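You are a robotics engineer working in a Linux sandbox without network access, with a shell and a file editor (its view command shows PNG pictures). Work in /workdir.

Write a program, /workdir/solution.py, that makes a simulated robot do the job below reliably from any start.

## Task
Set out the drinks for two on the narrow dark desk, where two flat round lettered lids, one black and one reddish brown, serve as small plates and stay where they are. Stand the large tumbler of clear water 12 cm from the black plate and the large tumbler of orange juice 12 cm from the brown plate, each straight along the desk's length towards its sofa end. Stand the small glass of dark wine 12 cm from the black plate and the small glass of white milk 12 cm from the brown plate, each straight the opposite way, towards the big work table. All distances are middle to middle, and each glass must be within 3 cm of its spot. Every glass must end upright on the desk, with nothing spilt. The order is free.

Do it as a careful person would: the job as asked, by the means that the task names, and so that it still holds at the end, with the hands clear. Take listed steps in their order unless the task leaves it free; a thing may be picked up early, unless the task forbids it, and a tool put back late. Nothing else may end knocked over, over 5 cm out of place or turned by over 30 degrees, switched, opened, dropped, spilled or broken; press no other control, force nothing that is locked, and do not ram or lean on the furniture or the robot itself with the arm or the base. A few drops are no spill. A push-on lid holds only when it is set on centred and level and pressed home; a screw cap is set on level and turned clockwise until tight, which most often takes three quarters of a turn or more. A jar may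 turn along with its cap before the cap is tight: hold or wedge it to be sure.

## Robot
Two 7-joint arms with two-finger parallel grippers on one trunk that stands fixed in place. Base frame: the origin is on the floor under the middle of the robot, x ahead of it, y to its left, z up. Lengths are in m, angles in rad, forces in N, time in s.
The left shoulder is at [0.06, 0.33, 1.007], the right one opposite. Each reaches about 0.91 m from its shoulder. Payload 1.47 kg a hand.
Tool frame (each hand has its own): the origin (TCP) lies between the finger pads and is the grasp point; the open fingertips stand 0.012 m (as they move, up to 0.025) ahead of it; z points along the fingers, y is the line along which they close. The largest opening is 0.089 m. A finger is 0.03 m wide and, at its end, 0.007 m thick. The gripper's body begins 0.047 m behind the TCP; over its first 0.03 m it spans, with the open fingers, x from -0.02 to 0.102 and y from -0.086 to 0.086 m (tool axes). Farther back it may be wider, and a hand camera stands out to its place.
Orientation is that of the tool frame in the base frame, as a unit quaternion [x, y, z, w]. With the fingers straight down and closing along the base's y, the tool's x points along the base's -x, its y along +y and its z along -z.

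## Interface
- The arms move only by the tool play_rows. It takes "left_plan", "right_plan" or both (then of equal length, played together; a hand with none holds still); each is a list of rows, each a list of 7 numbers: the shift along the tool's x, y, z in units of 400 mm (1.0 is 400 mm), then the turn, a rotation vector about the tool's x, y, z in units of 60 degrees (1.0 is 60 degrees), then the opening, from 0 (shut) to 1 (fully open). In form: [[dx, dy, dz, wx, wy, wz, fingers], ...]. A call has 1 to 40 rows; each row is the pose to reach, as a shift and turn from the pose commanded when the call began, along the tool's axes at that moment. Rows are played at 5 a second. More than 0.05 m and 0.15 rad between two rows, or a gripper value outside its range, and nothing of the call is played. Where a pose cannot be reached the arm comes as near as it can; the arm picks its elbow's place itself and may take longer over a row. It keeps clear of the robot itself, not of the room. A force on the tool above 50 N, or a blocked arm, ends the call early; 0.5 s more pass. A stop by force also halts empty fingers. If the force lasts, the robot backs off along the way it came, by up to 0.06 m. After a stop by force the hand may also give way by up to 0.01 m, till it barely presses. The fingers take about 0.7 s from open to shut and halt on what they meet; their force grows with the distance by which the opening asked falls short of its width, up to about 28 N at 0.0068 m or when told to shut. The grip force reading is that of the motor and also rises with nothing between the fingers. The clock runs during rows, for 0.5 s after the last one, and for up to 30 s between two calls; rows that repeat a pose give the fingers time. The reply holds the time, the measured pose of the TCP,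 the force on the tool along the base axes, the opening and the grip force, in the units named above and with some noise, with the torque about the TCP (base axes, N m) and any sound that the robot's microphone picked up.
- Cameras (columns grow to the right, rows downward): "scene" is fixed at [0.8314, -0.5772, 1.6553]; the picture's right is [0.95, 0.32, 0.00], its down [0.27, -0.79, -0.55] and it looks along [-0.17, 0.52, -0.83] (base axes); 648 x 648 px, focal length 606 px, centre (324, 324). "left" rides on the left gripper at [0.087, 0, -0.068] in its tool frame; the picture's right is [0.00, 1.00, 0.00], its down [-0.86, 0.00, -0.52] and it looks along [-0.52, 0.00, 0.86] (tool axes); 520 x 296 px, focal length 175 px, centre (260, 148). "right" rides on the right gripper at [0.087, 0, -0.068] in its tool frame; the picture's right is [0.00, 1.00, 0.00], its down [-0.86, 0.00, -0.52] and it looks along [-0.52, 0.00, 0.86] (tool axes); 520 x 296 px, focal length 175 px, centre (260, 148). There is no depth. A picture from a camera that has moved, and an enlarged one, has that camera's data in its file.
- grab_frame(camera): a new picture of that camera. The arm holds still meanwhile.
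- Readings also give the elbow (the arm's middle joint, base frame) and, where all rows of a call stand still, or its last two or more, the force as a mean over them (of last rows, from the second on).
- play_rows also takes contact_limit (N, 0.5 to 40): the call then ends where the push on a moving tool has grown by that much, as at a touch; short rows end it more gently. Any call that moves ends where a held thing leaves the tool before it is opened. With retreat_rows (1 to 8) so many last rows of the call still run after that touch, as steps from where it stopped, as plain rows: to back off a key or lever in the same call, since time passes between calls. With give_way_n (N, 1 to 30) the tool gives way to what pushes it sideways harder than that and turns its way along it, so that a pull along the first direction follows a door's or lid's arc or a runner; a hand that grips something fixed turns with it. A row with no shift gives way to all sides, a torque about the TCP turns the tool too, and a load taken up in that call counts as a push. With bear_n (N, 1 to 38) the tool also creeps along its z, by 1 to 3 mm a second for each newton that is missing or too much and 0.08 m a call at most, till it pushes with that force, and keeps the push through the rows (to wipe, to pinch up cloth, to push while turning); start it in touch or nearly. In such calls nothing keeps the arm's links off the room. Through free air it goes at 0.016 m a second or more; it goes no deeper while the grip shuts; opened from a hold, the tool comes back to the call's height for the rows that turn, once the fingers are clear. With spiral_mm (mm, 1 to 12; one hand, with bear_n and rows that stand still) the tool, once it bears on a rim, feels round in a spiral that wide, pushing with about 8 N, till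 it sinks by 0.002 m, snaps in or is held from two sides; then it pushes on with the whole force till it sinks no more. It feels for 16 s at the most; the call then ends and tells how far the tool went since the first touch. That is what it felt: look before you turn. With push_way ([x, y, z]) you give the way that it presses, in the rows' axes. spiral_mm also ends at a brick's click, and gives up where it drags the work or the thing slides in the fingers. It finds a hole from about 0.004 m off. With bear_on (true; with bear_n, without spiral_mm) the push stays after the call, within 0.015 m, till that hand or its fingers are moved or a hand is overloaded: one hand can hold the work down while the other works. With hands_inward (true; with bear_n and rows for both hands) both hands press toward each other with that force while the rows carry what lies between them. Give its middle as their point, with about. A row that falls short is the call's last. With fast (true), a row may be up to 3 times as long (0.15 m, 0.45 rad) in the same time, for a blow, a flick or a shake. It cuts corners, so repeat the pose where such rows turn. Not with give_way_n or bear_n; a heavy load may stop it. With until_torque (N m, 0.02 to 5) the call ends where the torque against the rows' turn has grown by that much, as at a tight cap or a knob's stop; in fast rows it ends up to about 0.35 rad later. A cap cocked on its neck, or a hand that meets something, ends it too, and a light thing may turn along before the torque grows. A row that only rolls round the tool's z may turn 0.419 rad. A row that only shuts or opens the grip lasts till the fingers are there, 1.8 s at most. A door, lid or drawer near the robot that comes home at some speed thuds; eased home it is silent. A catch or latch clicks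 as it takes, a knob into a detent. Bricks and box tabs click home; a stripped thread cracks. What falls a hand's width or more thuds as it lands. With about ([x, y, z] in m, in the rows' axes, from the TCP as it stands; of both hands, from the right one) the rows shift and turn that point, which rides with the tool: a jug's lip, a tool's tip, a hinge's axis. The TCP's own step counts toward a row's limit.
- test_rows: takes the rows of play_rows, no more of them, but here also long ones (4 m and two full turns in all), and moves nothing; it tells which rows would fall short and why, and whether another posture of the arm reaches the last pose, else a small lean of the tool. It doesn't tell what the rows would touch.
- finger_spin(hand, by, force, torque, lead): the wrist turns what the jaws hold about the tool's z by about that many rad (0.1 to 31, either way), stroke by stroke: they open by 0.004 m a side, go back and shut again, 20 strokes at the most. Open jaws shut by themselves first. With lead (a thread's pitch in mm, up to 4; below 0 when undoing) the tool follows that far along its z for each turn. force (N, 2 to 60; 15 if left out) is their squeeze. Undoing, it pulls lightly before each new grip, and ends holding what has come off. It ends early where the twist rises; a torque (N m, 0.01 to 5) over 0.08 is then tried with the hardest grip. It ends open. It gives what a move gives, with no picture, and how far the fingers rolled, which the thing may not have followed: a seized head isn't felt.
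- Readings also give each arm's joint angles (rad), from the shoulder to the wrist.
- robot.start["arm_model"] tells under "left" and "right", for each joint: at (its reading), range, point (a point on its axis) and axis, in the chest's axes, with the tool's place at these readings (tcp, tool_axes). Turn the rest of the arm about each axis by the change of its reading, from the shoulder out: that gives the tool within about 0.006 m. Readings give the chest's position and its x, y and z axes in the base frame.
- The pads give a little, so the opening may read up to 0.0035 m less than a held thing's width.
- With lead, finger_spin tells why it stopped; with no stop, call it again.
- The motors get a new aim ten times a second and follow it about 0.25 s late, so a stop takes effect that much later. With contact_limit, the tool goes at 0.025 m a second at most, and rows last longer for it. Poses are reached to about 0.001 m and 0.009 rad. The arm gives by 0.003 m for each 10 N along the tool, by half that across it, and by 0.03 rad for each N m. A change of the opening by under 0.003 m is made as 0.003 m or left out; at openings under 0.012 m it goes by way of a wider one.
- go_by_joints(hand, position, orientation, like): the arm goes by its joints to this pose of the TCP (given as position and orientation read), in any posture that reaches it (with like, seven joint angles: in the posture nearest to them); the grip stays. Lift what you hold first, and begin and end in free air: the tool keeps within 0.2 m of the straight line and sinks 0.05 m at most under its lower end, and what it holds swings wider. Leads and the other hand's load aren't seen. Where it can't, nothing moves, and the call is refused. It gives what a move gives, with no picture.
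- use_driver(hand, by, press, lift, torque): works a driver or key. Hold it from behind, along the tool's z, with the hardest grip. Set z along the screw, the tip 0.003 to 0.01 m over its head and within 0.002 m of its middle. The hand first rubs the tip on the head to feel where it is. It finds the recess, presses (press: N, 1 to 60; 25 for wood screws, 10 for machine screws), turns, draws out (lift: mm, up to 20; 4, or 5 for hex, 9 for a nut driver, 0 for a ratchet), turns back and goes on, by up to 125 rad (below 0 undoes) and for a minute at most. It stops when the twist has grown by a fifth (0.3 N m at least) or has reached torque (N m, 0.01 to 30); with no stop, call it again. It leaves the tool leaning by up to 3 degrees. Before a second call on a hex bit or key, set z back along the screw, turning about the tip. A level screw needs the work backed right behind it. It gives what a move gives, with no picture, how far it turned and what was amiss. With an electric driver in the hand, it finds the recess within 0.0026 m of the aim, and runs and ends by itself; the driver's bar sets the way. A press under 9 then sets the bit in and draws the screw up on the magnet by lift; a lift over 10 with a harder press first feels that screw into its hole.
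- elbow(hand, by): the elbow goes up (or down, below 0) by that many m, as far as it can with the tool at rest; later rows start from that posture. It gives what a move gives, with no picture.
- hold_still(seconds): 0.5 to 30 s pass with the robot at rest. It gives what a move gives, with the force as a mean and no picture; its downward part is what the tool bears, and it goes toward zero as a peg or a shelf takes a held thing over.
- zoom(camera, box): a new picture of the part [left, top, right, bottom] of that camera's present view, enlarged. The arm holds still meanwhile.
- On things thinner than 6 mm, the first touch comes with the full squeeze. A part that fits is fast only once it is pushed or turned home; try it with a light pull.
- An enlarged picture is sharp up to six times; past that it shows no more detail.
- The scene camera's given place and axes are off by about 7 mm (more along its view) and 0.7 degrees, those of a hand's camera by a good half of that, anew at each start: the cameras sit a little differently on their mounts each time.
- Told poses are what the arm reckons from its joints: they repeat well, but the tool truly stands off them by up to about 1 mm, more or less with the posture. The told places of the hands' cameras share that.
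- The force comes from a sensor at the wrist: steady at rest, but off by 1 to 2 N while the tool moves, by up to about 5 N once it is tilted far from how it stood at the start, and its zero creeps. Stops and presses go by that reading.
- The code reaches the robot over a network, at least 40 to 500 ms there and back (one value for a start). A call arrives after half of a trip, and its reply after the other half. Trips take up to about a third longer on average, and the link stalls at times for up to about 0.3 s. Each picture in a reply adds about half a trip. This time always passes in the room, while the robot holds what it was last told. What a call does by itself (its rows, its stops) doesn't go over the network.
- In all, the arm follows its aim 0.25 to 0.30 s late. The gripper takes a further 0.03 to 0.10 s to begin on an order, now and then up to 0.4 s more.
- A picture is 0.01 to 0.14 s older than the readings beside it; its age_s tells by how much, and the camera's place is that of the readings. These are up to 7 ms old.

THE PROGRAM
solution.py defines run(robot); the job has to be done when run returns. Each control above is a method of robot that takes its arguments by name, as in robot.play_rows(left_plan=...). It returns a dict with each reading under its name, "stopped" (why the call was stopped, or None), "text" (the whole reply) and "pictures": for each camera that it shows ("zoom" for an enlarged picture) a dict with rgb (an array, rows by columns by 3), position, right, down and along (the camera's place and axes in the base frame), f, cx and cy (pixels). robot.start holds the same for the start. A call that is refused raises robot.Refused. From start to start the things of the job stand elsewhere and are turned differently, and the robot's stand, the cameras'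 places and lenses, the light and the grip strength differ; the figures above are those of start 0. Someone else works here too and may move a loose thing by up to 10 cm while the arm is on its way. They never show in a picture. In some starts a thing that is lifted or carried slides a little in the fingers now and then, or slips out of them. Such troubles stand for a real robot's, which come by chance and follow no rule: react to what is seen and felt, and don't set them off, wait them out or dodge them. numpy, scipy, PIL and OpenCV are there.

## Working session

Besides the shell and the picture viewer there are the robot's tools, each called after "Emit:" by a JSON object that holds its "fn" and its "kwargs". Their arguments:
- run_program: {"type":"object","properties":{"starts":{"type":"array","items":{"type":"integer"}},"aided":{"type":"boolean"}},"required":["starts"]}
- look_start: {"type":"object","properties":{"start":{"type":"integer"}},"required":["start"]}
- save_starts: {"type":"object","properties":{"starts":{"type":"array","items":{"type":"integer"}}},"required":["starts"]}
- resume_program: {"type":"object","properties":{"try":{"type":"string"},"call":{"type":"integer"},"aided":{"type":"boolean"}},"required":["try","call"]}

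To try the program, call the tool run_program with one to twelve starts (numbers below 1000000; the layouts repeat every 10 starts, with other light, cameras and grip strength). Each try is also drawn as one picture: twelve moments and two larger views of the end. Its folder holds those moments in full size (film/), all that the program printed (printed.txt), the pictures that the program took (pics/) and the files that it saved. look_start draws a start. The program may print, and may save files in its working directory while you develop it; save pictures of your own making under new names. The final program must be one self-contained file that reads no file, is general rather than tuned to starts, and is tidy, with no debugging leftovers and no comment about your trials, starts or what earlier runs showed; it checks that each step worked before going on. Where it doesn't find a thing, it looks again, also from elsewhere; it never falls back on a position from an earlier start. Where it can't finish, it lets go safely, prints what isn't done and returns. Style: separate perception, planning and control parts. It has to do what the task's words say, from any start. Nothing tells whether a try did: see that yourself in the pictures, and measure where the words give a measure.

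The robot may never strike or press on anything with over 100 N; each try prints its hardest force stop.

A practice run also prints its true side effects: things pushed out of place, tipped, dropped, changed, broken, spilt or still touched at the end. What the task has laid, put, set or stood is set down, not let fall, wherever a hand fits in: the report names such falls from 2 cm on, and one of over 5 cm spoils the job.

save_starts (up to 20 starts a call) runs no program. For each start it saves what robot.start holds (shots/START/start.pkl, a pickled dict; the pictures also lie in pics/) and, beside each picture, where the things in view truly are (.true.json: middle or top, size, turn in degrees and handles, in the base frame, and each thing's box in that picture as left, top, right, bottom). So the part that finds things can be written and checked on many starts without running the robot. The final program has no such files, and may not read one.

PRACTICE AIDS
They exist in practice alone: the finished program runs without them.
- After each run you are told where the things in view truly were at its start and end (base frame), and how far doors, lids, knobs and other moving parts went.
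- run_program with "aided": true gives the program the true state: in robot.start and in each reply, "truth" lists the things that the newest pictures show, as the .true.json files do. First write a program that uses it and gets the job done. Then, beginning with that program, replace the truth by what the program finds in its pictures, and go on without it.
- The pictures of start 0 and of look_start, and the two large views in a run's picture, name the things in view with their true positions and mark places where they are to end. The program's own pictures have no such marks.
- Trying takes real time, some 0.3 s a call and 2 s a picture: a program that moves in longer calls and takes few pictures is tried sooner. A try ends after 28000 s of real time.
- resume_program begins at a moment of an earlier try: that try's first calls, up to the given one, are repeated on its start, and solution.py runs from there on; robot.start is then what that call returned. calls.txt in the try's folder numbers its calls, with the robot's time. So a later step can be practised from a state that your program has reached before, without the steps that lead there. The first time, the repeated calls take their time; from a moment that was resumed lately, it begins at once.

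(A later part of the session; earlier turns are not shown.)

```bash
cd /workdir; cat > solution.py <<'EOF'
import numpy as np, time, pickle
from scipy.spatial.transform import Rotation as Rot

def tool_R(tilt, head):
    s,c=np.sin(tilt),np.cos(tilt)
    z=np.array([s*np.cos(head),s*np.sin(head),-c]); x=np.array([c*np.cos(head),c*np.sin(head),s])
    return np.column_stack([x,np.cross(z,x),z])

class Arm:
    def __init__(s,robot,side):
        s.r=robot; s.side=side; s.last=robot.start; s.open=1.0
        s.p,s.R=s.meas()
    def meas(s):
        return np.array(s.last[s.side+'_position']),Rot.from_quat(s.last[s.side+'_orientation']).as_matrix()
    def rows(s,p,R,step=0.04,turn=0.12,rv=None):
        d=s.R.T@(p-s.p)
        if rv is None: rv=Rot.from_matrix(s.R.T@R).as_rotvec()
        n=int(max(1,np.ceil(np.linalg.norm(d)/step),np.ceil(np.linalg.norm(rv)/turn)))
        return [list(d*k/n/0.4)+list(rv*k/n/(np.pi/3))+[s.open] for k in range(1,n+1)]
    def go(s,p,R,step=0.04,turn=0.12,**kw):
        p=np.array(p,float)
        rows=s.rows(p,R,step,turn)
        t=s.r.test_rows(**{s.side+'_plan':rows}); print('TEST',{k:v for k,v in t.items() if k!='pictures'})
        s.last=s.r.play_rows(**{s.side+'_plan':rows},**kw)
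        s.p,s.R=p,R
        mp,mR=s.meas()
        print('go',s.side,len(rows),'err',np.round(mp-p,4),np.round(Rot.from_matrix(R.T@mR).as_rotvec(),4),s.last['stopped'],s.last[s.side+'_joint angles'],list(s.last['pictures']), s.last['clock'])
    def grip(s,o):
        s.open=o
        s.last=s.r.play_rows(**{s.side+'_plan':[[0]*6+[o]]}); print(s.last['text'])

def run(robot):
    print(robot.start.get('truth'))
    print([m for m in dir(robot) if not m.startswith('_')])
    z=robot.zoom(camera='scene',box=[0,140,216,356]); print(z['text'],{k:v for k,v in z['pictures']['zoom'].items() if k!='rgb'},z['pictures']['zoom']['rgb'].shape)
    robot.zoom(camera='scene',box=[280,160,496,376])
    robot.zoom(camera='scene',box=[290,250,398,358])
    a=Arm(robot,'right')
    a.go([0.45,-0.25,1.0],tool_R(0,np.pi/2))
    print(a.last['text'])
    a.go([0.50,-0.25,1.0],tool_R(0,0.3))
    g=np.array([0.621,-0.171,0.815]); head=np.arctan2(g[1]+0.33,g[0]-0.06)
    R=tool_R(np.radians(45),head)
    a.go(g-0.15*R[:,2],R)
    robot.grab_frame(camera='right')
    a.go(g-0.08*R[:,2],R)
    robot.grab_frame(camera='right')
    z=robot.zoom(camera='right',box=[130,74,390,296]); print(z['text'],{k:v for k,v in z['pictures']['zoom'].items() if k!='rgb'},z['pictures']['zoom']['rgb'].shape)
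    robot.zoom(camera='scene',box=[100,200,350,450])
    a.go(g,R,step=0.01,contact_limit=4)
    robot.zoom(camera='right',box=[130,74,390,296])
    robot.zoom(camera='scene',box=[200,280,350,430])
    a.grip(0)
    robot.zoom(camera='right',box=[130,74,390,296])
    a.go(g+[0,0,0.03],R,step=0.01)
    print(a.last['text'])
    print(robot.hold_still(seconds=0.5)['text'])
    robot.zoom(camera='scene',box=[200,280,350,430])
    g2=np.array([0.84,-0.417,0.815]); R2=tool_R(np.radians(45),np.arctan2(g2[1]+0.33,g2[0]-0.06))
    a.go(g2+[0,0,0.03],R2,step=0.02)
    print(a.last['text'])
    a.go(g2-[0,0,0.01],R2,step=0.004,contact_limit=3)
    print(a.last['text'])
    a.p,a.R=a.meas()
    a.grip(1)
    a.go(a.p-0.1*R2[:,2],R2,step=0.02)
    g=robot.grab_frame(camera='right'); print(g.keys(), g.get('truth'))
EOF
```

```text
(no output)
```

Emit:
{"fn": "run_program", "kwargs": {"starts": [0], "aided": true}}

```text
start 0: the program ran to its end; ended at 36 s after 33 calls; force stops 0; side effects: none; picture: runs/002_start0/film.png
truly, at the start (base frame, m): tumbler middle [0.637, 0.023, 0.786], turned 69.0 degrees; narrow desk top top [0.73, 0.0, 0.74], turned 180.0 degrees; tumbler middle [0.621, -0.171, 0.786], turned -59.0 degrees; crystal candle holder middle [0.608, 0.278, 0.769], turned -82.0 degrees; crystal candle holder middle [0.821, 0.034, 0.769], turned -177.0 degrees; desk drawer middle [0.676, -0.151, 0.673], slid to 0.0 (shut 0.0, open 0.3)
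truly, at the end (base frame, m): tumbler middle [0.637, 0.023, 0.786], turned 69.0 degrees; narrow desk top top [0.73, 0.0, 0.74], turned 180.0 degrees; tumbler middle [0.839, -0.415, 0.786], turned -84.0 degrees; crystal candle holder middle [0.608, 0.278, 0.769], turned -82.0 degrees; crystal candle holder middle [0.821, 0.034, 0.769], turned -177.0 degrees; wax tin lid middle [0.84, -0.297, 0.744], turned 180.0 degrees; speaker power key middle [0.897, -0.607, 0.859], slid to -0.0 (shut 0.0, open 0.002); speaker play key middle [0.87, -0.641, 0.859], slid to -0.0 (shut 0.0, open 0.002); portable speaker middle [0.846, -0.651, 0.799], turned -128.0 degrees; speaker volume down key middle [0.843, -0.676, 0.859], slid to -0.0 (shut 0.0, open 0.002); desk drawer middle [0.676, -0.151, 0.673], slid to 0.0 (shut 0.0, open 0.3)
truly, parts that move: desk drawer slides from 0 (shut) to 300 (open) mm: 0 at the start, 0 to 0 on the way, 0 at the end; speaker power key slides from 0 (shut) to 2 (open) mm: -0 at the start, -0 to -0 on the way, -0 at the end; speaker play key slides from 0 (shut) to 2 (open) mm: -0 at the start, -0 to -0 on the way, -0 at the end; speaker volume down key slides from 0 (shut) to 2 (open) mm: -0 at the start, -0 to -0 on the way, -0 at the end
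er', 'centre': [0.821, 0.034, 0.769], 'size': [0.062, 0.062, 0.058], 'yaw': -177.0, 'tilt': 0, 'foot_top_z': [0.74, 0.798]}, {'name': 'wax tin lid', 'centre': [0.84, -0.297, 0.744], 'size': [0.082, 0.082, 0.008], 'yaw': 180.0, 'tilt': 0, 'foot_top_z': [0.74, 0.748]}, {'name': 'portable speaker', 'centre': [0.846, -0.651, 0.799], 'size': [0.19, 0.085, 0.119], 'yaw': -128.0, 'tilt': 0, 'foot_top_z': [0.74, 0.859]}, {'name': 'desk drawer', 'centre': [0.676, -0.151, 0.673], 'handles': [[0.524, -0.151, 0.656]], 'moves': 'slides', 'axis': [-1.0, 0.0, 0.0], 'now': 0.0, 'shut_open': [0.0, 0.3]}]}
go right 6 err [ 0.0004 -0.0003  0.0006] [ 0.0007  0.002  -0.0003] None [-0.066, 0.532, -0.028, 1.848, 0.161, -0.026, -0.136] [] 35.3
dict_keys(['stopped', 'text', 'taken', 'truth', 'pictures']) [{'name': 'tumbler', 'centre': [0.637, 0.023, 0.786], 'size': [0.08, 0.078, 0.092], 'yaw': 69.0, 'tilt': 0, 'foot_top_z': [0.74, 0.832]}, {'name': 'narrow desk top', 'top': [0.73, 0.0, 0.74], 'size': [0.38, 0.84], 'yaw': 180.0}, {'name': 'tumbler', 'centre': [0.839, -0.415, 0.786], 'size': [0.08, 0.078, 0.092], 'yaw': -84.0, 'tilt': 0, 'foot_top_z': [0.74, 0.832]}, {'name': 'crystal candle holder', 'centre': [0.608, 0.278, 0.769], 'size': [0.062, 0.062, 0.058], 'yaw': -82.0, 'tilt': 0, 'foot_top_z': [0.74, 0.798]}, {'name': 'crystal candle holder', 'centre': [0.821, 0.034, 0.769], 'size': [0.062, 0.062, 0.058], 'yaw': -177.0, 'tilt': 0, 'foot_top_z': [0.74, 0.798]}, {'name': 'wax tin lid', 'centre': [0.84, -0.297, 0.744], 'size': [0.082, 0.082, 0.008], 'yaw': 180.0, 'tilt': 0, 'foot_top_z': [0.74, 0.748]}, {'name': 'speaker power key', 'centre': [0.897, -0.607, 0.859], 'handles': [[0.897, -0.607, 0.861]], 'moves': 'slides', 'axis': [0.0, 0.0, -1.0], 'now': -0.0, 'shut_open': [0.0, 0.002]}, {'name':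 'speaker play key', 'centre': [0.87, -0.641, 0.859], 'handles': [[0.87, -0.641, 0.861]], 'moves': 'slides', 'axis': [0.0, 0.0, -1.0], 'now': -0.0, 'shut_open': [0.0, 0.002]}, {'name': 'portable speaker', 'centre': [0.846, -0.651, 0.799], 'size': [0.19, 0.085, 0.119], 'yaw': -128.0, 'tilt': 0, 'foot_top_z': [0.74, 0.859]}, {'name': 'speaker volume down key', 'centre': [0.843, -0.676, 0.859], 'handles': [[0.843, -0.676, 0.861]], 'moves': 'slides', 'axis': [0.0, 0.0, -1.0], 'now': -0.0, 'shut_open': [0.0, 0.002]}, {'name': 'desk drawer', 'centre': [0.676, -0.151, 0.673], 'handles': [[0.524, -0.151, 0.656]], 'moves': 'slides', 'axis': [-1.0, 0.0, 0.0], 'now': 0.0, 'shut_open': [0.0, 0.3]}]
```

```bash
cd /workdir; ls -R runs/002_start0; cat runs/002_start0/calls.txt; sed -E "s/'truth': \[.*//" runs/002_start0/printed.txt | cut -c1-900
```

```text
runs/002_start0:
calls.txt
film
film.png
pics
printed.txt
solution.py

runs/002_start0/film:
00_0s.png
01_5s.png
02_5s.png
03_11s.png
04_19s.png
05_19s.png
06_25s.png
07_25s.png
08_30s.png
09_35s.png
10_35s.png
11_36s.png

runs/002_start0/pics:
000_left.json
000_left.png
000_right.json
000_right.png
000_scene.json
000_scene.png
001_zoom.json
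001_zoom.png
002_zoom.json
002_zoom.png
003_zoom.json
003_zoom.png
012_right.json
012_right.png
015_right.json
015_right.png
016_zoom.json
016_zoom.png
017_zoom.json
017_zoom.png
021_zoom.json
021_zoom.png
022_zoom.json
022_zoom.png
024_zoom.json
024_zoom.png
029_zoom.json
029_zoom.png
039_right.json
039_right.png
1 0.2 s zoom
2 0.6 s zoom
3 1.0 s zoom
4 1.4 s test_rows
5 4.9 s play_rows
6 5.2 s test_rows
7 8.2 s play_rows
8 8.5 s test_rows
9 11.2 s play_rows
10 11.4 s grab_frame
11 11.8 s test_rows
12 13.2 s play_rows
13 13.4 s grab_frame
14 13.8 s zoom
15 14.2 s zoom
16 14.6 s test_rows
17 18.6 s play_rows
18 18.9 s zoom
19 19.3 s zoom
20 21.1 s play_rows
21 21.4 s zoom
22 21.8 s test_rows
23 23.5 s play_rows
24 24.7 s hold_still
25 25.0 s zoom
26 25.4 s test_rows
27 29.6 s play_rows
28 29.8 s test_rows
29 31.1 s play_rows
30 32.3 s play_rows
31 32.5 s test_rows
32 35.3 s play_rows
33 35.6 s grab_frame
[{'name': 'tumbler', 'centre': [0.637, 0.023, 0.786], 'size': [0.08, 0.078, 0.092], 'yaw': 69.0, 'tilt': 0, 'foot_top_z': [0.74, 0.832]}, {'name': 'narrow desk top', 'top': [0.73, 0.0, 0.74], 'size': [0.38, 0.84], 'yaw': 180.0}, {'name': 'tumbler', 'centre': [0.621, -0.171, 0.786], 'size': [0.08, 0.078, 0.092], 'yaw': -59.0, 'tilt': 0, 'foot_top_z': [0.74, 0.832]}, {'name': 'crystal candle holder', 'centre': [0.608, 0.278, 0.769], 'size': [0.062, 0.062, 0.058], 'yaw': -82.0, 'tilt': 0, 'foot_top_z': [0.74, 0.798]}, {'name': 'crystal candle holder', 'centre': [0.821, 0.034, 0.769], 'size': [0.062, 0.062, 0.058], 'yaw': -177.0, 'tilt': 0, 'foot_top_z': [0.74, 0.798]}, {'name': 'desk drawer', 'centre': [0.676, -0.151, 0.673], 'handles': [[0.524, -0.151, 0.656]], 'moves': 'slides', 'axis': [-1.0, 0.0, 0.0], 'now': 0.0, 'shut_open': [0.0, 0.3]}]
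['Refused', 'start']
3.00 times; it has an f, cx and cy of its own {'position': array([ 0.8314, -0.5772,  1.6553]), 'right': array([0.9483, 0.3175, 0.    ]), 'down': array([ 0.265 , -0.7914, -0.5509]), 'along': array([-0.1749,  0.5224, -0.8346]), 'f': 1819.5, 'cx': 972.0, 'cy': 552.0, 'age_s': 0.119} (648, 648, 3)
TEST {'stopped': None, 'text': 'every row is in reach', 'every row is in reach': '', 
go right 14 err [0.0006 0.0006 0.0002] [ 0.      0.0028 -0.    ] None [1.037, -0.36, -0.737, 2.206, -0.253, 1.216, -1.15] [] 4.9
clock: 4.9
left_position: [0.4263, 0.1813, 1.0206]
left_orientation: [0.0, 1.0, 0.002, 0.001]
left_contact_force: [0.1, 0.1, 0.0]
left_moment: [-0.01, 0.01, 0.0]
left_width: 0.0889
left_grip_force: 0.0
left_joint angles: [0.679, -0.29, -0.258, 2.173, -0.08, 1.248, -2.686]
left_elbow: [0.0411, 0.3621, 1.3021]
right_position: [0.4506, -0.2494, 1.0002]
right_orientation: [0.707, 0.707, 0.001, -0.001]
right_contact_force: [-0.2, 0.2, -0.3]
right_moment: [-0.04, -0.03, 0.01]
right_width: 0.0889
right_grip_force: 0.0
right_joint angles: [1.037, -0.36, -0.737, 2.206, -0.253, 1.216, -1.15]
right_elbow: [0.056, -0.405, 1.295]
right joints allow a turn about the tool's z of: [4.363, -2.618]
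chest position: [0.0, -0.0001, 1.007]
chest axes: [[1.0, 0.0, 0.0], [0.0, 1.0, 0.0], [0.0, 0.0, 1.0]]
TEST {'stopped': None, 'text': 'every row is in reach', 'every row is in reach': '', 
go right 11 err [0.0003 0.0002 0.0003] [ 0.0043 -0.0014 -0.0033] None [0.857, -0.115, -0.649, 2.046, -0.07, 1.192, -0.066] [] 8.2
TEST {'stopped': None, 'text': 'every row is in reach', 'every row is in reach': '', 
go right 7 err [-0.0002  0.0008 -0.0006] [ 0.0033 -0.0039 -0.0047] None [-0.003, -0.124, 0.213, 2.754, -0.251, -0.281, 0.208] [] 11.2
TEST {'stopped': None, 'text': 'every row is in reach', 'every row is in reach': '', 
go right 2 err [-0.0002  0.0006 -0.0003] [ 0.0041 -0.0017 -0.0023] None [0.054, 0.19, 0.258, 2.595, 0.133, -0.424, -0.133] [] 13.2
1.33 times; it has an f, cx and cy of its own {'position': array([ 0.5786, -0.1815,  0.9811]), 'right': array([ 2.733e-01, -9.619e-01,  3.000e-04]), 'down': array([-0.9344, -0.2655, -0.2375]), 'along': array([ 0.2285,  0.0646, -0.9714]), 'f': 232.8, 'cx': 260.0, 'cy': 98.7, 'age_s': 0.026} (296, 520, 3)
TEST {'stopped': None, 'text': 'every row is in reach', 'every row is in reach': '', 
go right 9 err [ 0.0001  0.0006 -0.0001] [ 0.0012 -0.     -0.0013] None [0.126, 0.492, 0.199, 2.363, 0.173, -0.501, -0.202] [] 18.6
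clock: 21.1
left_position: [0.4263, 0.1812, 1.0206]
left_orientation: [0.0, 1.0, 0.002, 0.001]
left_contact_force: [0.0, 0.4, 0.1]
left_mean force: [-0.02, 0.32, 0.1]
left_moment: [-0.06, 0.01, -0.01]
left_width: 0.0889
left_grip_force: 0.0
left_joint angles: [0.679, -0.29, -0.258, 2.173, -0.08, 1.248, -2.686]
left_elbow: [0.0409, 0.3619, 1.3019]
right_position: [0.6211, -0.1713, 0.8154]
right_orientation: [0.915, 0.127, 0.38, -0.052]
right_contact_force: [1.7, -2.1, 1.7]
right_mean force: [1.13, -1.37, 0.87]
right_moment: [-0.02, 0.04, 0.01]
right_width: 0.078
right_grip_force: 28.2
right_joint angles: [0.127, 0.492, 0.197, 2.365, 0.176, -0.504, -0.202]
right_elbow: [0.2409, -0.2974, 1.2412]
right joints allow a turn about the tool's z of: [5.236, -5.236]
chest position: [0.0, -0.0001, 1.007]
chest axes: [[1.0, 0.0, 0.0], [0.0, 1.0, 0.0], [0.0, 0.0, 1.0]]
TEST {'stopped': None, 'text': 'every row is in reach', 'every row is in reach': '', 
go right 4 err [-0.0002  0.0002  0.0011] [-0.0025  0.0044  0.0012] None [0.134, 0.396, 0.192, 2.382, 0.194, -0.429, -0.202] [] 23.5
clock: 23.5
left_position: [0.4263, 0.1812, 1.0206]
left_orientation: [0.0, 1.0, 0.002, 0.001]
left_contact_force: [0.1, 0.2, 0.1]
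left_moment: [-0.04, 0.02, 0.01]
left_width: 0.0889
left_grip_force: 0.0
left_joint angles: [0.679, -0.29, -0.258, 2.173, -0.08, 1.248, -2.686]
left_elbow: [0.0409, 0.3619, 1.3019]
right_position: [0.6208, -0.1708, 0.8461]
right_orientation: [0.914, 0.126, 0.381, -0.052]
right_contact_force: [1.1, -1.1, -0.5]
right_moment: [-0.05, -0.07, -0.01]
right_width: 0.078
right_grip_force: 28.3
right_joint angles: [0.134, 0.396, 0.192, 2.382, 0.194, -0.429, -0.202]
right_elbow: [0.2178, -0.2981, 1.257]
right joints allow a turn about the tool's z of: [5.411, -5.411]
chest position: [0.0, -0.0002, 1.007]
chest axes: [[1.0, 0.0, 0.0], [0.0, 1.0, 0.0001], [0.0, -0.0001, 1.0]]
clock: 24.7
left_position: [0.4263, 0.1813, 1.0206]
left_orientation: [0.0, 1.0, 0.002, 0.001]
left_contact_force: [0.0, 0.3, 0.1]
left_mean force: [0.01, 0.37, 0.12]
left_moment: [-0.05, 0.01, 0.0]
left_width: 0.0889
left_grip_force: 0.2
left_joint angles: [0.679, -0.29, -0.258, 2.173, -0.08, 1.248, -2.686]
left_elbow: [0.0409, 0.3619, 1.3019]
right_position: [0.6207, -0.1704, 0.8461]
right_orientation: [0.914, 0.127, 0.381, -0.052]
right_contact_force: [1.3, -1.5, -0.8]
right_mean force: [1.23, -1.43, -0.79]
right_moment: [-0.05, -0.06, -0.01]
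right_width: 0.078
right_grip_force: 28.2
right_joint angles: [0.14, 0.396, 0.188, 2.382, 0.199, -0.429, -0.206]
right_elbow: [0.2169, -0.2981, 1.2581]
chest position: [0.0, -0.0001, 1.007]
chest axes: [[1.0, 0.0, 0.0], [0.0, 1.0, 0.0], [0.0, 0.0, 1.0]]
TEST {'stopped': None, 'text': 'every row is in reach', 'every row is in reach': '', 
go right 17 err [-0.0008  0.0009  0.001 ] [ 0.0006 -0.0024 -0.0004] None [-0.075, 0.878, -0.026, 1.475, 0.157, 0.007, -0.129] [] 29.6
clock: 29.6
left_position: [0.4262, 0.1814, 1.0206]
left_orientation: [0.0, 1.0, 0.002, 0.002]
left_contact_force: [0.3, 0.4, -0.1]
left_moment: [-0.05, 0.04, 0.01]
left_width: 0.0889
left_grip_force: 0.0
left_joint angles: [0.679, -0.29, -0.258, 2.175, -0.08, 1.248, -2.686]
left_elbow: [0.0411, 0.363, 1.3019]
right_position: [0.8392, -0.4161, 0.846]
right_orientation: [0.923, -0.051, 0.381, 0.021]
right_contact_force: [-0.2, 0.6, 0.6]
right_moment: [-0.02, -0.04, 0.01]
right_width: 0.078
right_grip_force: 27.4
right_joint angles: [-0.075, 0.878, -0.026, 1.475, 0.157, 0.007, -0.129]
right_elbow: [0.318, -0.3509, 1.154]
right joints allow a turn about the tool's z of: [3.84, -3.84]
chest position: [0.0, 0.0, 1.007]
chest axes: [[1.0, 0.0, 0.0], [0.0, 1.0, -0.0001], [0.0, 0.0001, 1.0]]
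TEST {'stopped': None, 'text': 'every row is in reach', 'every row is in reach': '', 
go right 11 err [-0.0003  0.0009  0.0409] [ 0.0006 -0.0024 -0.0004] stopped in row 2 (right hand): the force on the tool changed by as much as was asked; the commanded pose now lies on the row's line, as far along as the tool got [-0.075, 0.878, -0.026, 1.473, 0.155, 0.007, -0.127] [] 31.1
clock: 31.1
left_position: [0.4263, 0.1813, 1.0206]
left_orientation: [0.0, 1.0, 0.002, 0.001]
left_contact_force: [0.4, 0.3, -0.1]
left_moment: [-0.05, 0.05, 0.01]
left_width: 0.0889
left_grip_force: 0.1
left_joint angles: [0.679, -0.29, -0.258, 2.173, -0.08, 1.248, -2.686]
left_elbow: [0.0408, 0.3619, 1.302]
right_position: [0.8397, -0.4161, 0.8459]
right_orientation: [0.923, -0.051, 0.381, 0.021]
right_contact_force: [0.5, 0.3, -1.6]
right_moment: [-0.07, -0.08, -0.04]
right_width: 0.078
right_grip_force: 27.7
right_joint angles: [-0.075, 0.878, -0.026, 1.473, 0.155, 0.007, -0.127]
right_elbow: [0.318, -0.3509, 1.154]
right joints allow a turn about the tool's z of: [3.84, -3.84]
chest position: [0.0, -0.0001, 1.007]
chest axes: [[1.0, 0.0, 0.0], [0.0, 1.0, 0.0], [0.0, 0.0, 1.0]]
stopped in row 2 (right hand): the force on the tool changed by as much as was asked; the commanded pose now lies on the row's line, as far along as the tool got
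clock: 32.3
left_position: [0.4263, 0.1813, 1.0206]
left_orientation: [0.0, 1.0, 0.002, 0.001]
left_contact_force: [0.4, 0.4, -0.1]
left_mean force: [0.42, 0.36, -0.09]
left_moment: [-0.05, 0.05, 0.0]
left_width: 0.0889
left_grip_force: 0.0
left_joint angles: [0.679, -0.29, -0.258, 2.173, -0.08, 1.248, -2.686]
left_elbow: [0.0408, 0.3619, 1.302]
right_position: [0.8401, -0.4163, 0.8461]
right_orientation: [0.923, -0.051, 0.381, 0.021]
right_contact_force: [1.1, 0.2, -0.7]
right_mean force: [0.91, 0.18, -1.2]
right_moment: [-0.04, 0.04, -0.04]
right_width: 0.0886
right_grip_force: 0.0
right_joint angles: [-0.075, 0.88, -0.026, 1.47, 0.155, 0.009, -0.127]
right_elbow: [0.318, -0.351, 1.1532]
right joints allow a turn about the tool's z of: [3.84, -3.84]
chest position: [0.0, -0.0001, 1.007]
chest axes: [[1.0, 0.0, 0.0], [0.0, 1.0, 0.0], [0.0, 0.0, 1.0]]
TEST {'stopped': None, 'text': 'every row is in reach', 'every row is in reach': '', 
go right 6 err [ 0.0004 -0.0003  0.0006] [ 0.0007  0.002  -0.0003] None [-0.066, 0.532, -0.028, 1.848, 0.161, -0.026, -0.136] [] 35.3
dict_keys(['stopped', 'text', 'taken', 'truth', 'pictures']) [{'name': 'tumbler', 'centre': [0.637, 0.023, 0.786], 'size': [0.08, 0.078, 0.092], 'yaw': 69.0, 'tilt': 0, 'foot_top_z': [0.74, 0.832]}, {'name': 'narrow desk top', 'top': [0.73, 0.0, 0.74], 'size': [0.38, 0.84], 'yaw': 180.0}, {'name': 'tumbler', 'centre': [0.839, -0.415, 0.786], 'size': [0.08, 0.078, 0.092], 'yaw': -84.0, 'tilt': 0, 'foot_top_z': [0.74, 0.832]}, {'name': 'crystal candle holder', 'centre': [0.608, 0.278, 0.769], 'size': [0.062, 0.062, 0.058], 'yaw': -82.0, 'tilt': 0, 'foot_top_z': [0.74, 0.798]}, {'name': 'crystal candle holder', 'centre': [0.821, 0.034, 0.769], 'size': [0.062, 0.062, 0.058], 'yaw': -177.0, 'tilt': 0, 'foot_top_z':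 [0.74, 0.798]}, {'name': 'wax tin lid', 'centre': [0.84, -0.297, 0.744], 'size': [0.082, 0.082, 0.008], 'yaw': 180.0, 'tilt': 0, 'foot_top_z': [0.74, 0.748]}, {'name': 'speaker pow
```

View /workdir/runs/002_start0/film.png

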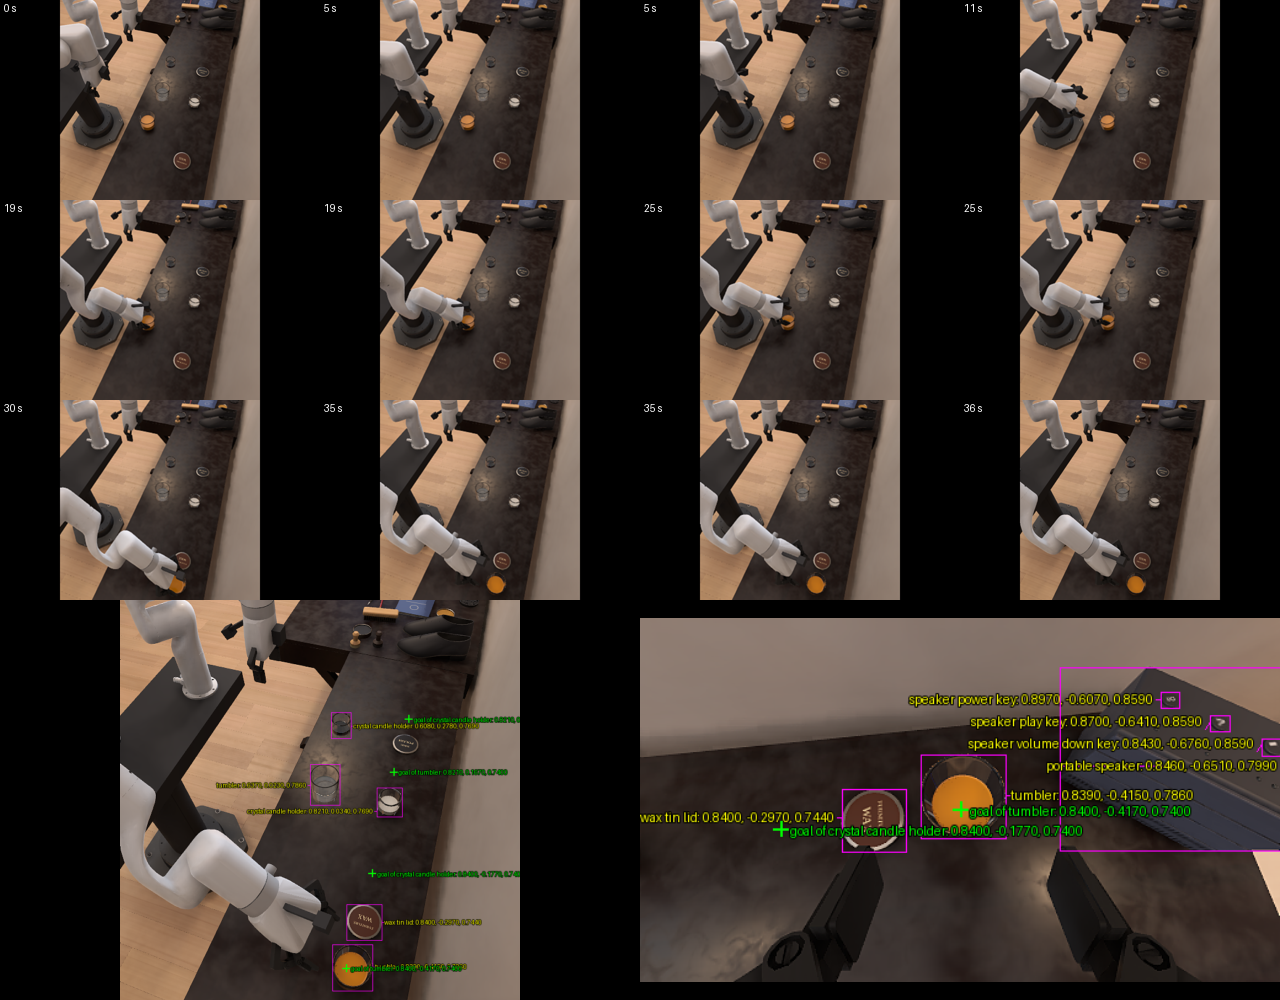

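```bash
cd /workdir; python3 -c "
from PIL import Image
import numpy as np
d='runs/002_start0/pics/'
L=lambda n: np.array(Image.open(d+n+'.png').convert('RGB'))
Image.fromarray(np.vstack([np.hstack([L('001_zoom'),L('002_zoom'),L('003_zoom')]),np.hstack([L('017_zoom'),L('022_zoom'),L('029_zoom')])])).save('dev/a.png')
im=np.vstack([np.hstack([L('012_right'),L('015_right')]),np.hstack([L('016_zoom'),L('021_zoom')]),np.hstack([L('024_zoom'),L('039_right')])])
Image.fromarray(im).resize((im.shape[1]*3//2,im.shape[0]*3//2),Image.BICUBIC).save('dev/b.png')
"
```

```text
(no output)
```

View /workdir/dev/a.png

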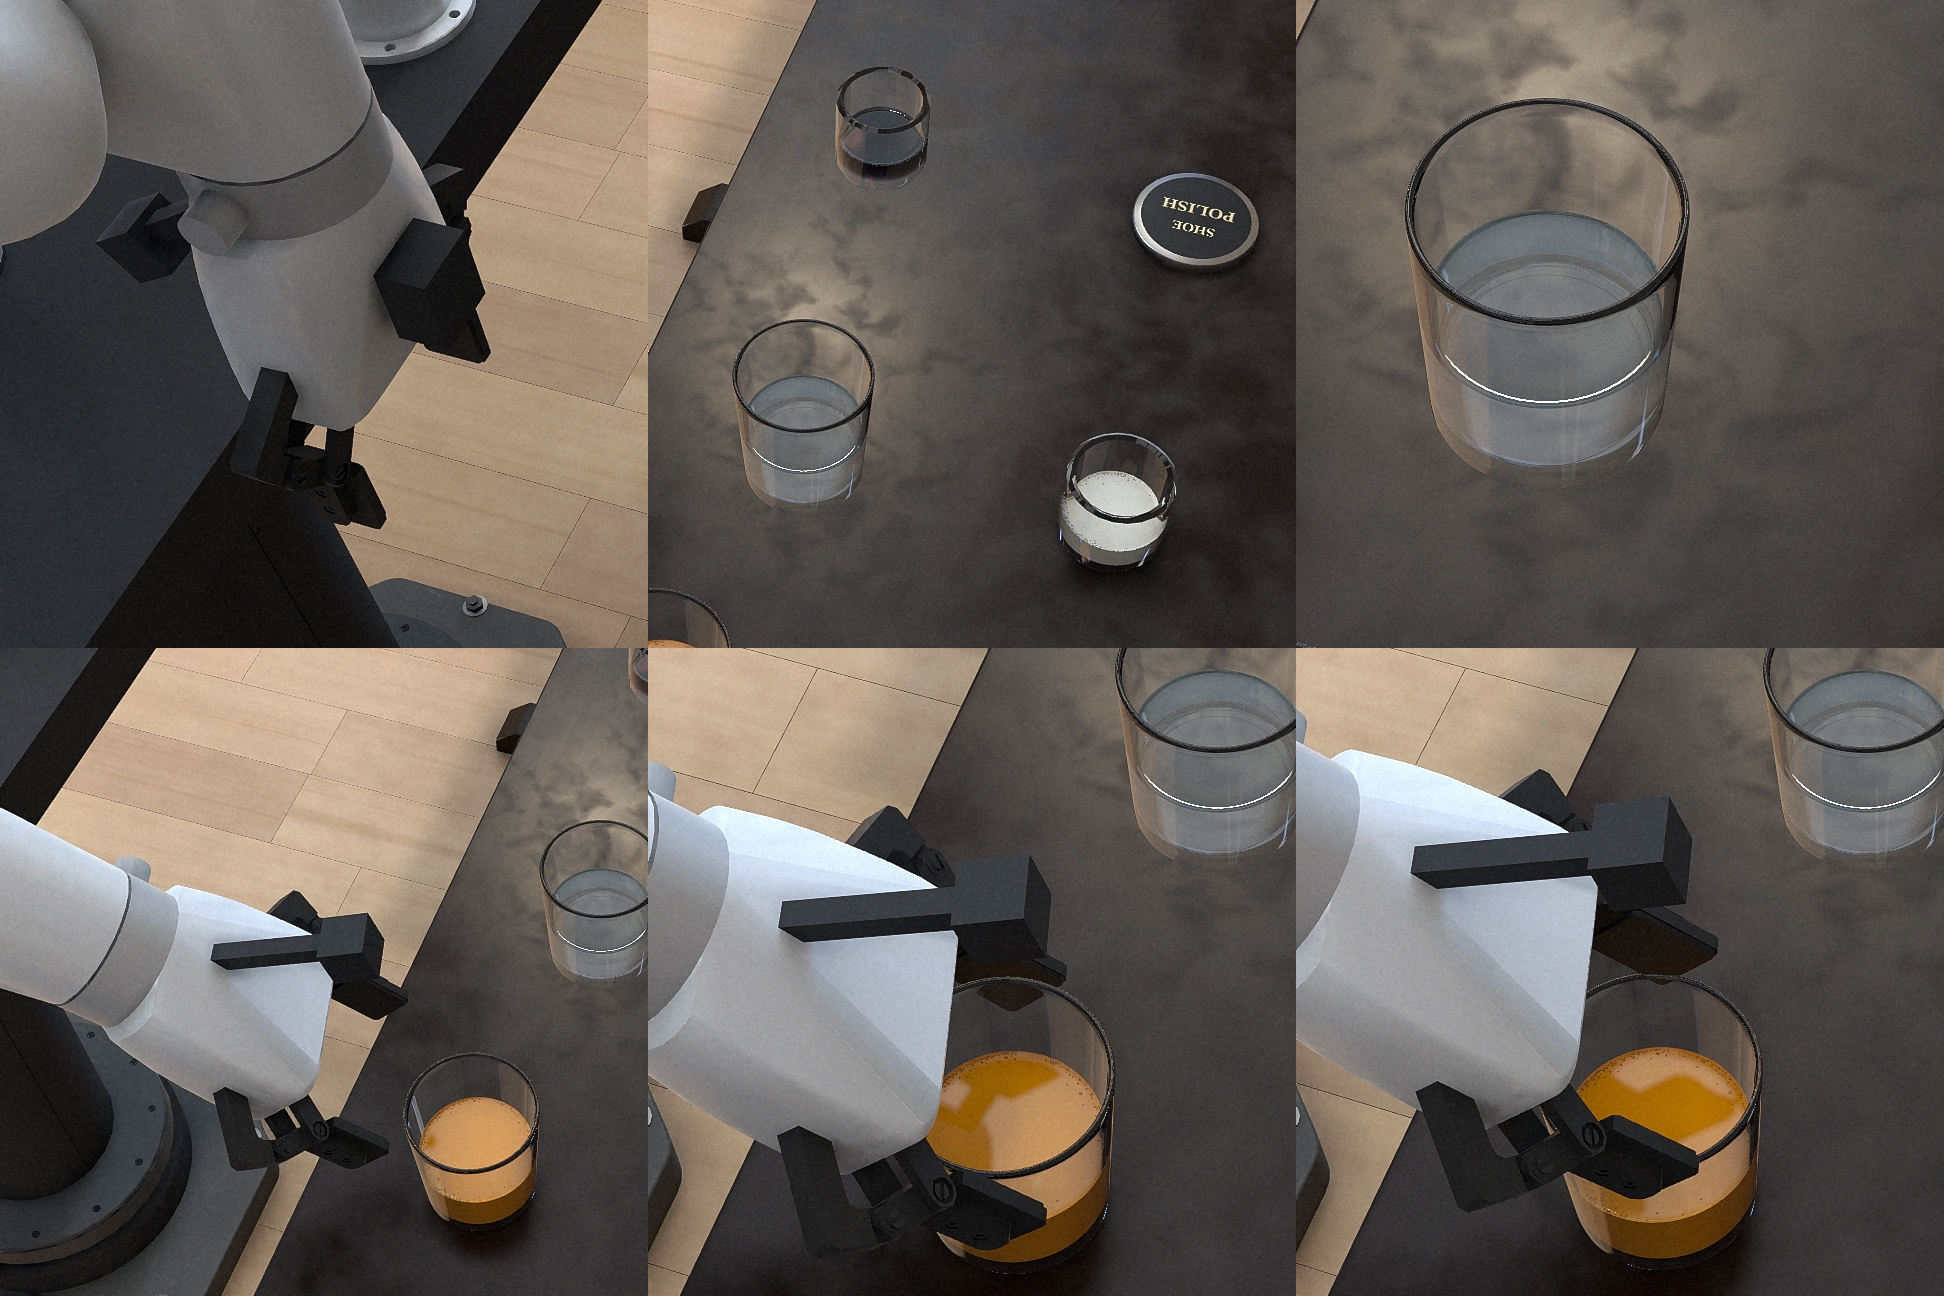

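View /workdir/dev/b.png

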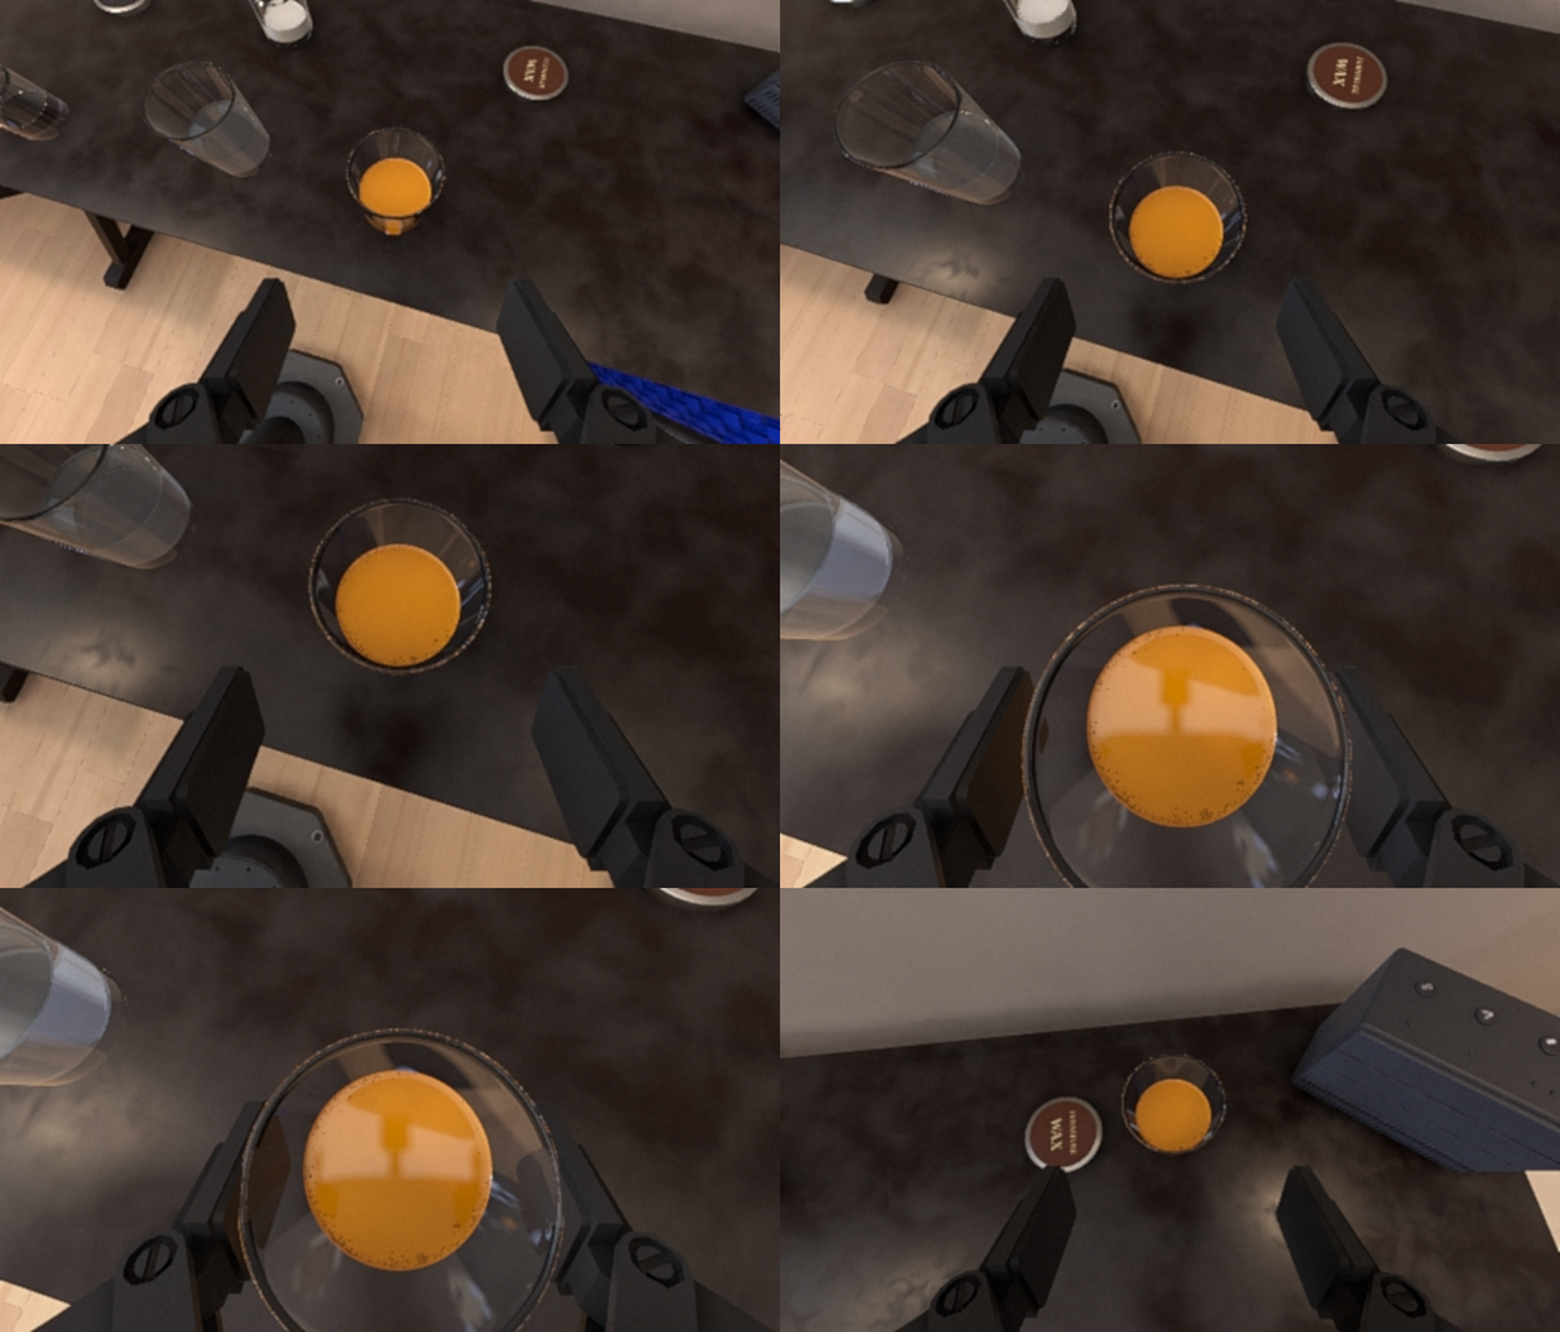

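```bash
cd /workdir; python3 -c "
from PIL import Image
import numpy as np
d='runs/002_start0/film/'
L=lambda n,b: np.array(Image.open(d+n+'.png').convert('RGB').crop(b).resize((600,600),Image.BICUBIC))
print(Image.open(d+'05_19s.png').size)
b=(200,290,350,440); c=(290,498,440,648)
Image.fromarray(np.vstack([np.hstack([L('05_19s',b),L('06_25s',b),L('07_25s',b)]),np.hstack([L('08_30s',c),L('09_35s',c),L('11_36s',c)])])).save('dev/a.png')
"
cat > dev/lib0.py <<'EOF'
import numpy as np, time, pickle
from scipy.spatial.transform import Rotation as Rot

def tool_R(tilt, head):
    s,c=np.sin(tilt),np.cos(tilt)
    z=np.array([s*np.cos(head),s*np.sin(head),-c]); x=np.array([c*np.cos(head),c*np.sin(head),s])
    return np.column_stack([x,np.cross(z,x),z])

class Arm:
    def __init__(s,robot,side):
        s.r=robot; s.side=side; s.last=robot.start; s.open=1.0
        s.p,s.R=s.meas()
    def meas(s):
        return np.array(s.last[s.side+'_position']),Rot.from_quat(s.last[s.side+'_orientation']).as_matrix()
    def rows(s,p,R,step=0.04,turn=0.12,rv=None):
        d=s.R.T@(p-s.p)
        if rv is None: rv=Rot.from_matrix(s.R.T@R).as_rotvec()
        n=int(max(1,np.ceil(np.linalg.norm(d)/step),np.ceil(np.linalg.norm(rv)/turn)))
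        return [list(d*k/n/0.4)+list(rv*k/n/(np.pi/3))+[s.open] for k in range(1,n+1)]
    def show(s,tag):
        l=s.last; k=s.side
        print(tag,'t',l['clock'],'p',l[k+'_position'],'F',l[k+'_contact_force'],l.get(k+'_mean force'),'M',l[k+'_moment'],'w',l[k+'_width'],l[k+'_grip_force'],l['stopped'])
    def go(s,p,R,step=0.04,turn=0.12,**kw):
        p=np.array(p,float)
        rows=s.rows(p,R,step,turn)
        s.last=s.r.play_rows(**{s.side+'_plan':rows},**kw)
        s.p,s.R=p,R
        if s.last['stopped']: s.p=s.meas()[0]
        s.show('go')
    def grip(s,o):
        s.open=o
        s.last=s.r.play_rows(**{s.side+'_plan':[[0]*6+[o]]}); s.show('grip')
    def still(s,t=0.5):
        s.last=s.r.hold_still(seconds=t); s.show('still')
    def truth(s,near):
        t=[o for o in s.last['truth'] if 'centre' in o and o['name'] in('tumbler','crystal candle holder')]
        o=min(t,key=lambda o:np.linalg.norm(np.array(o['centre'][:2])-near[:2])); print('    truth',o['centre'],o['tilt'],o['foot_top_z']); return o
EOF
cp dev/lib0.py solution.py; cat >> solution.py <<'EOF'
def run(robot):
    a=Arm(robot,'right')
    a.go([0.45,-0.25,1.0],tool_R(0,np.pi/2))
    a.go([0.50,-0.25,1.0],tool_R(0,0.3))
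    g=np.array([0.621,-0.171,0.815]); head=np.arctan2(g[1]+0.33,g[0]-0.06)
    R=tool_R(np.radians(45),head)
    a.go(g-0.15*R[:,2],R)
    a.go(g-0.05*R[:,2],R)
    a.go(g,R,step=0.01); a.still(); a.truth(g)
    a.grip(0); a.still(); a.truth(g)
    for h in (0.005,0.01,0.02,0.03,0.05):
        a.go(g+[0,0,h],R,step=0.01); a.truth(g); a.still(); a.truth(g)
    robot.zoom(camera='scene',box=[200,280,350,430])
    a.go(g+[0,0,0.01],R,step=0.01); a.still(); a.truth(g)
    for h in (0.004,0.002,0.0,-0.002,-0.004):
        a.go(g+[0,0,h],R,step=0.01); a.still(); a.truth(g)
    a.grip(1); a.still(); a.truth(g)
    a.go(g-0.1*R[:,2],R); a.truth(g)
EOF
```

```text
(640, 400)
```

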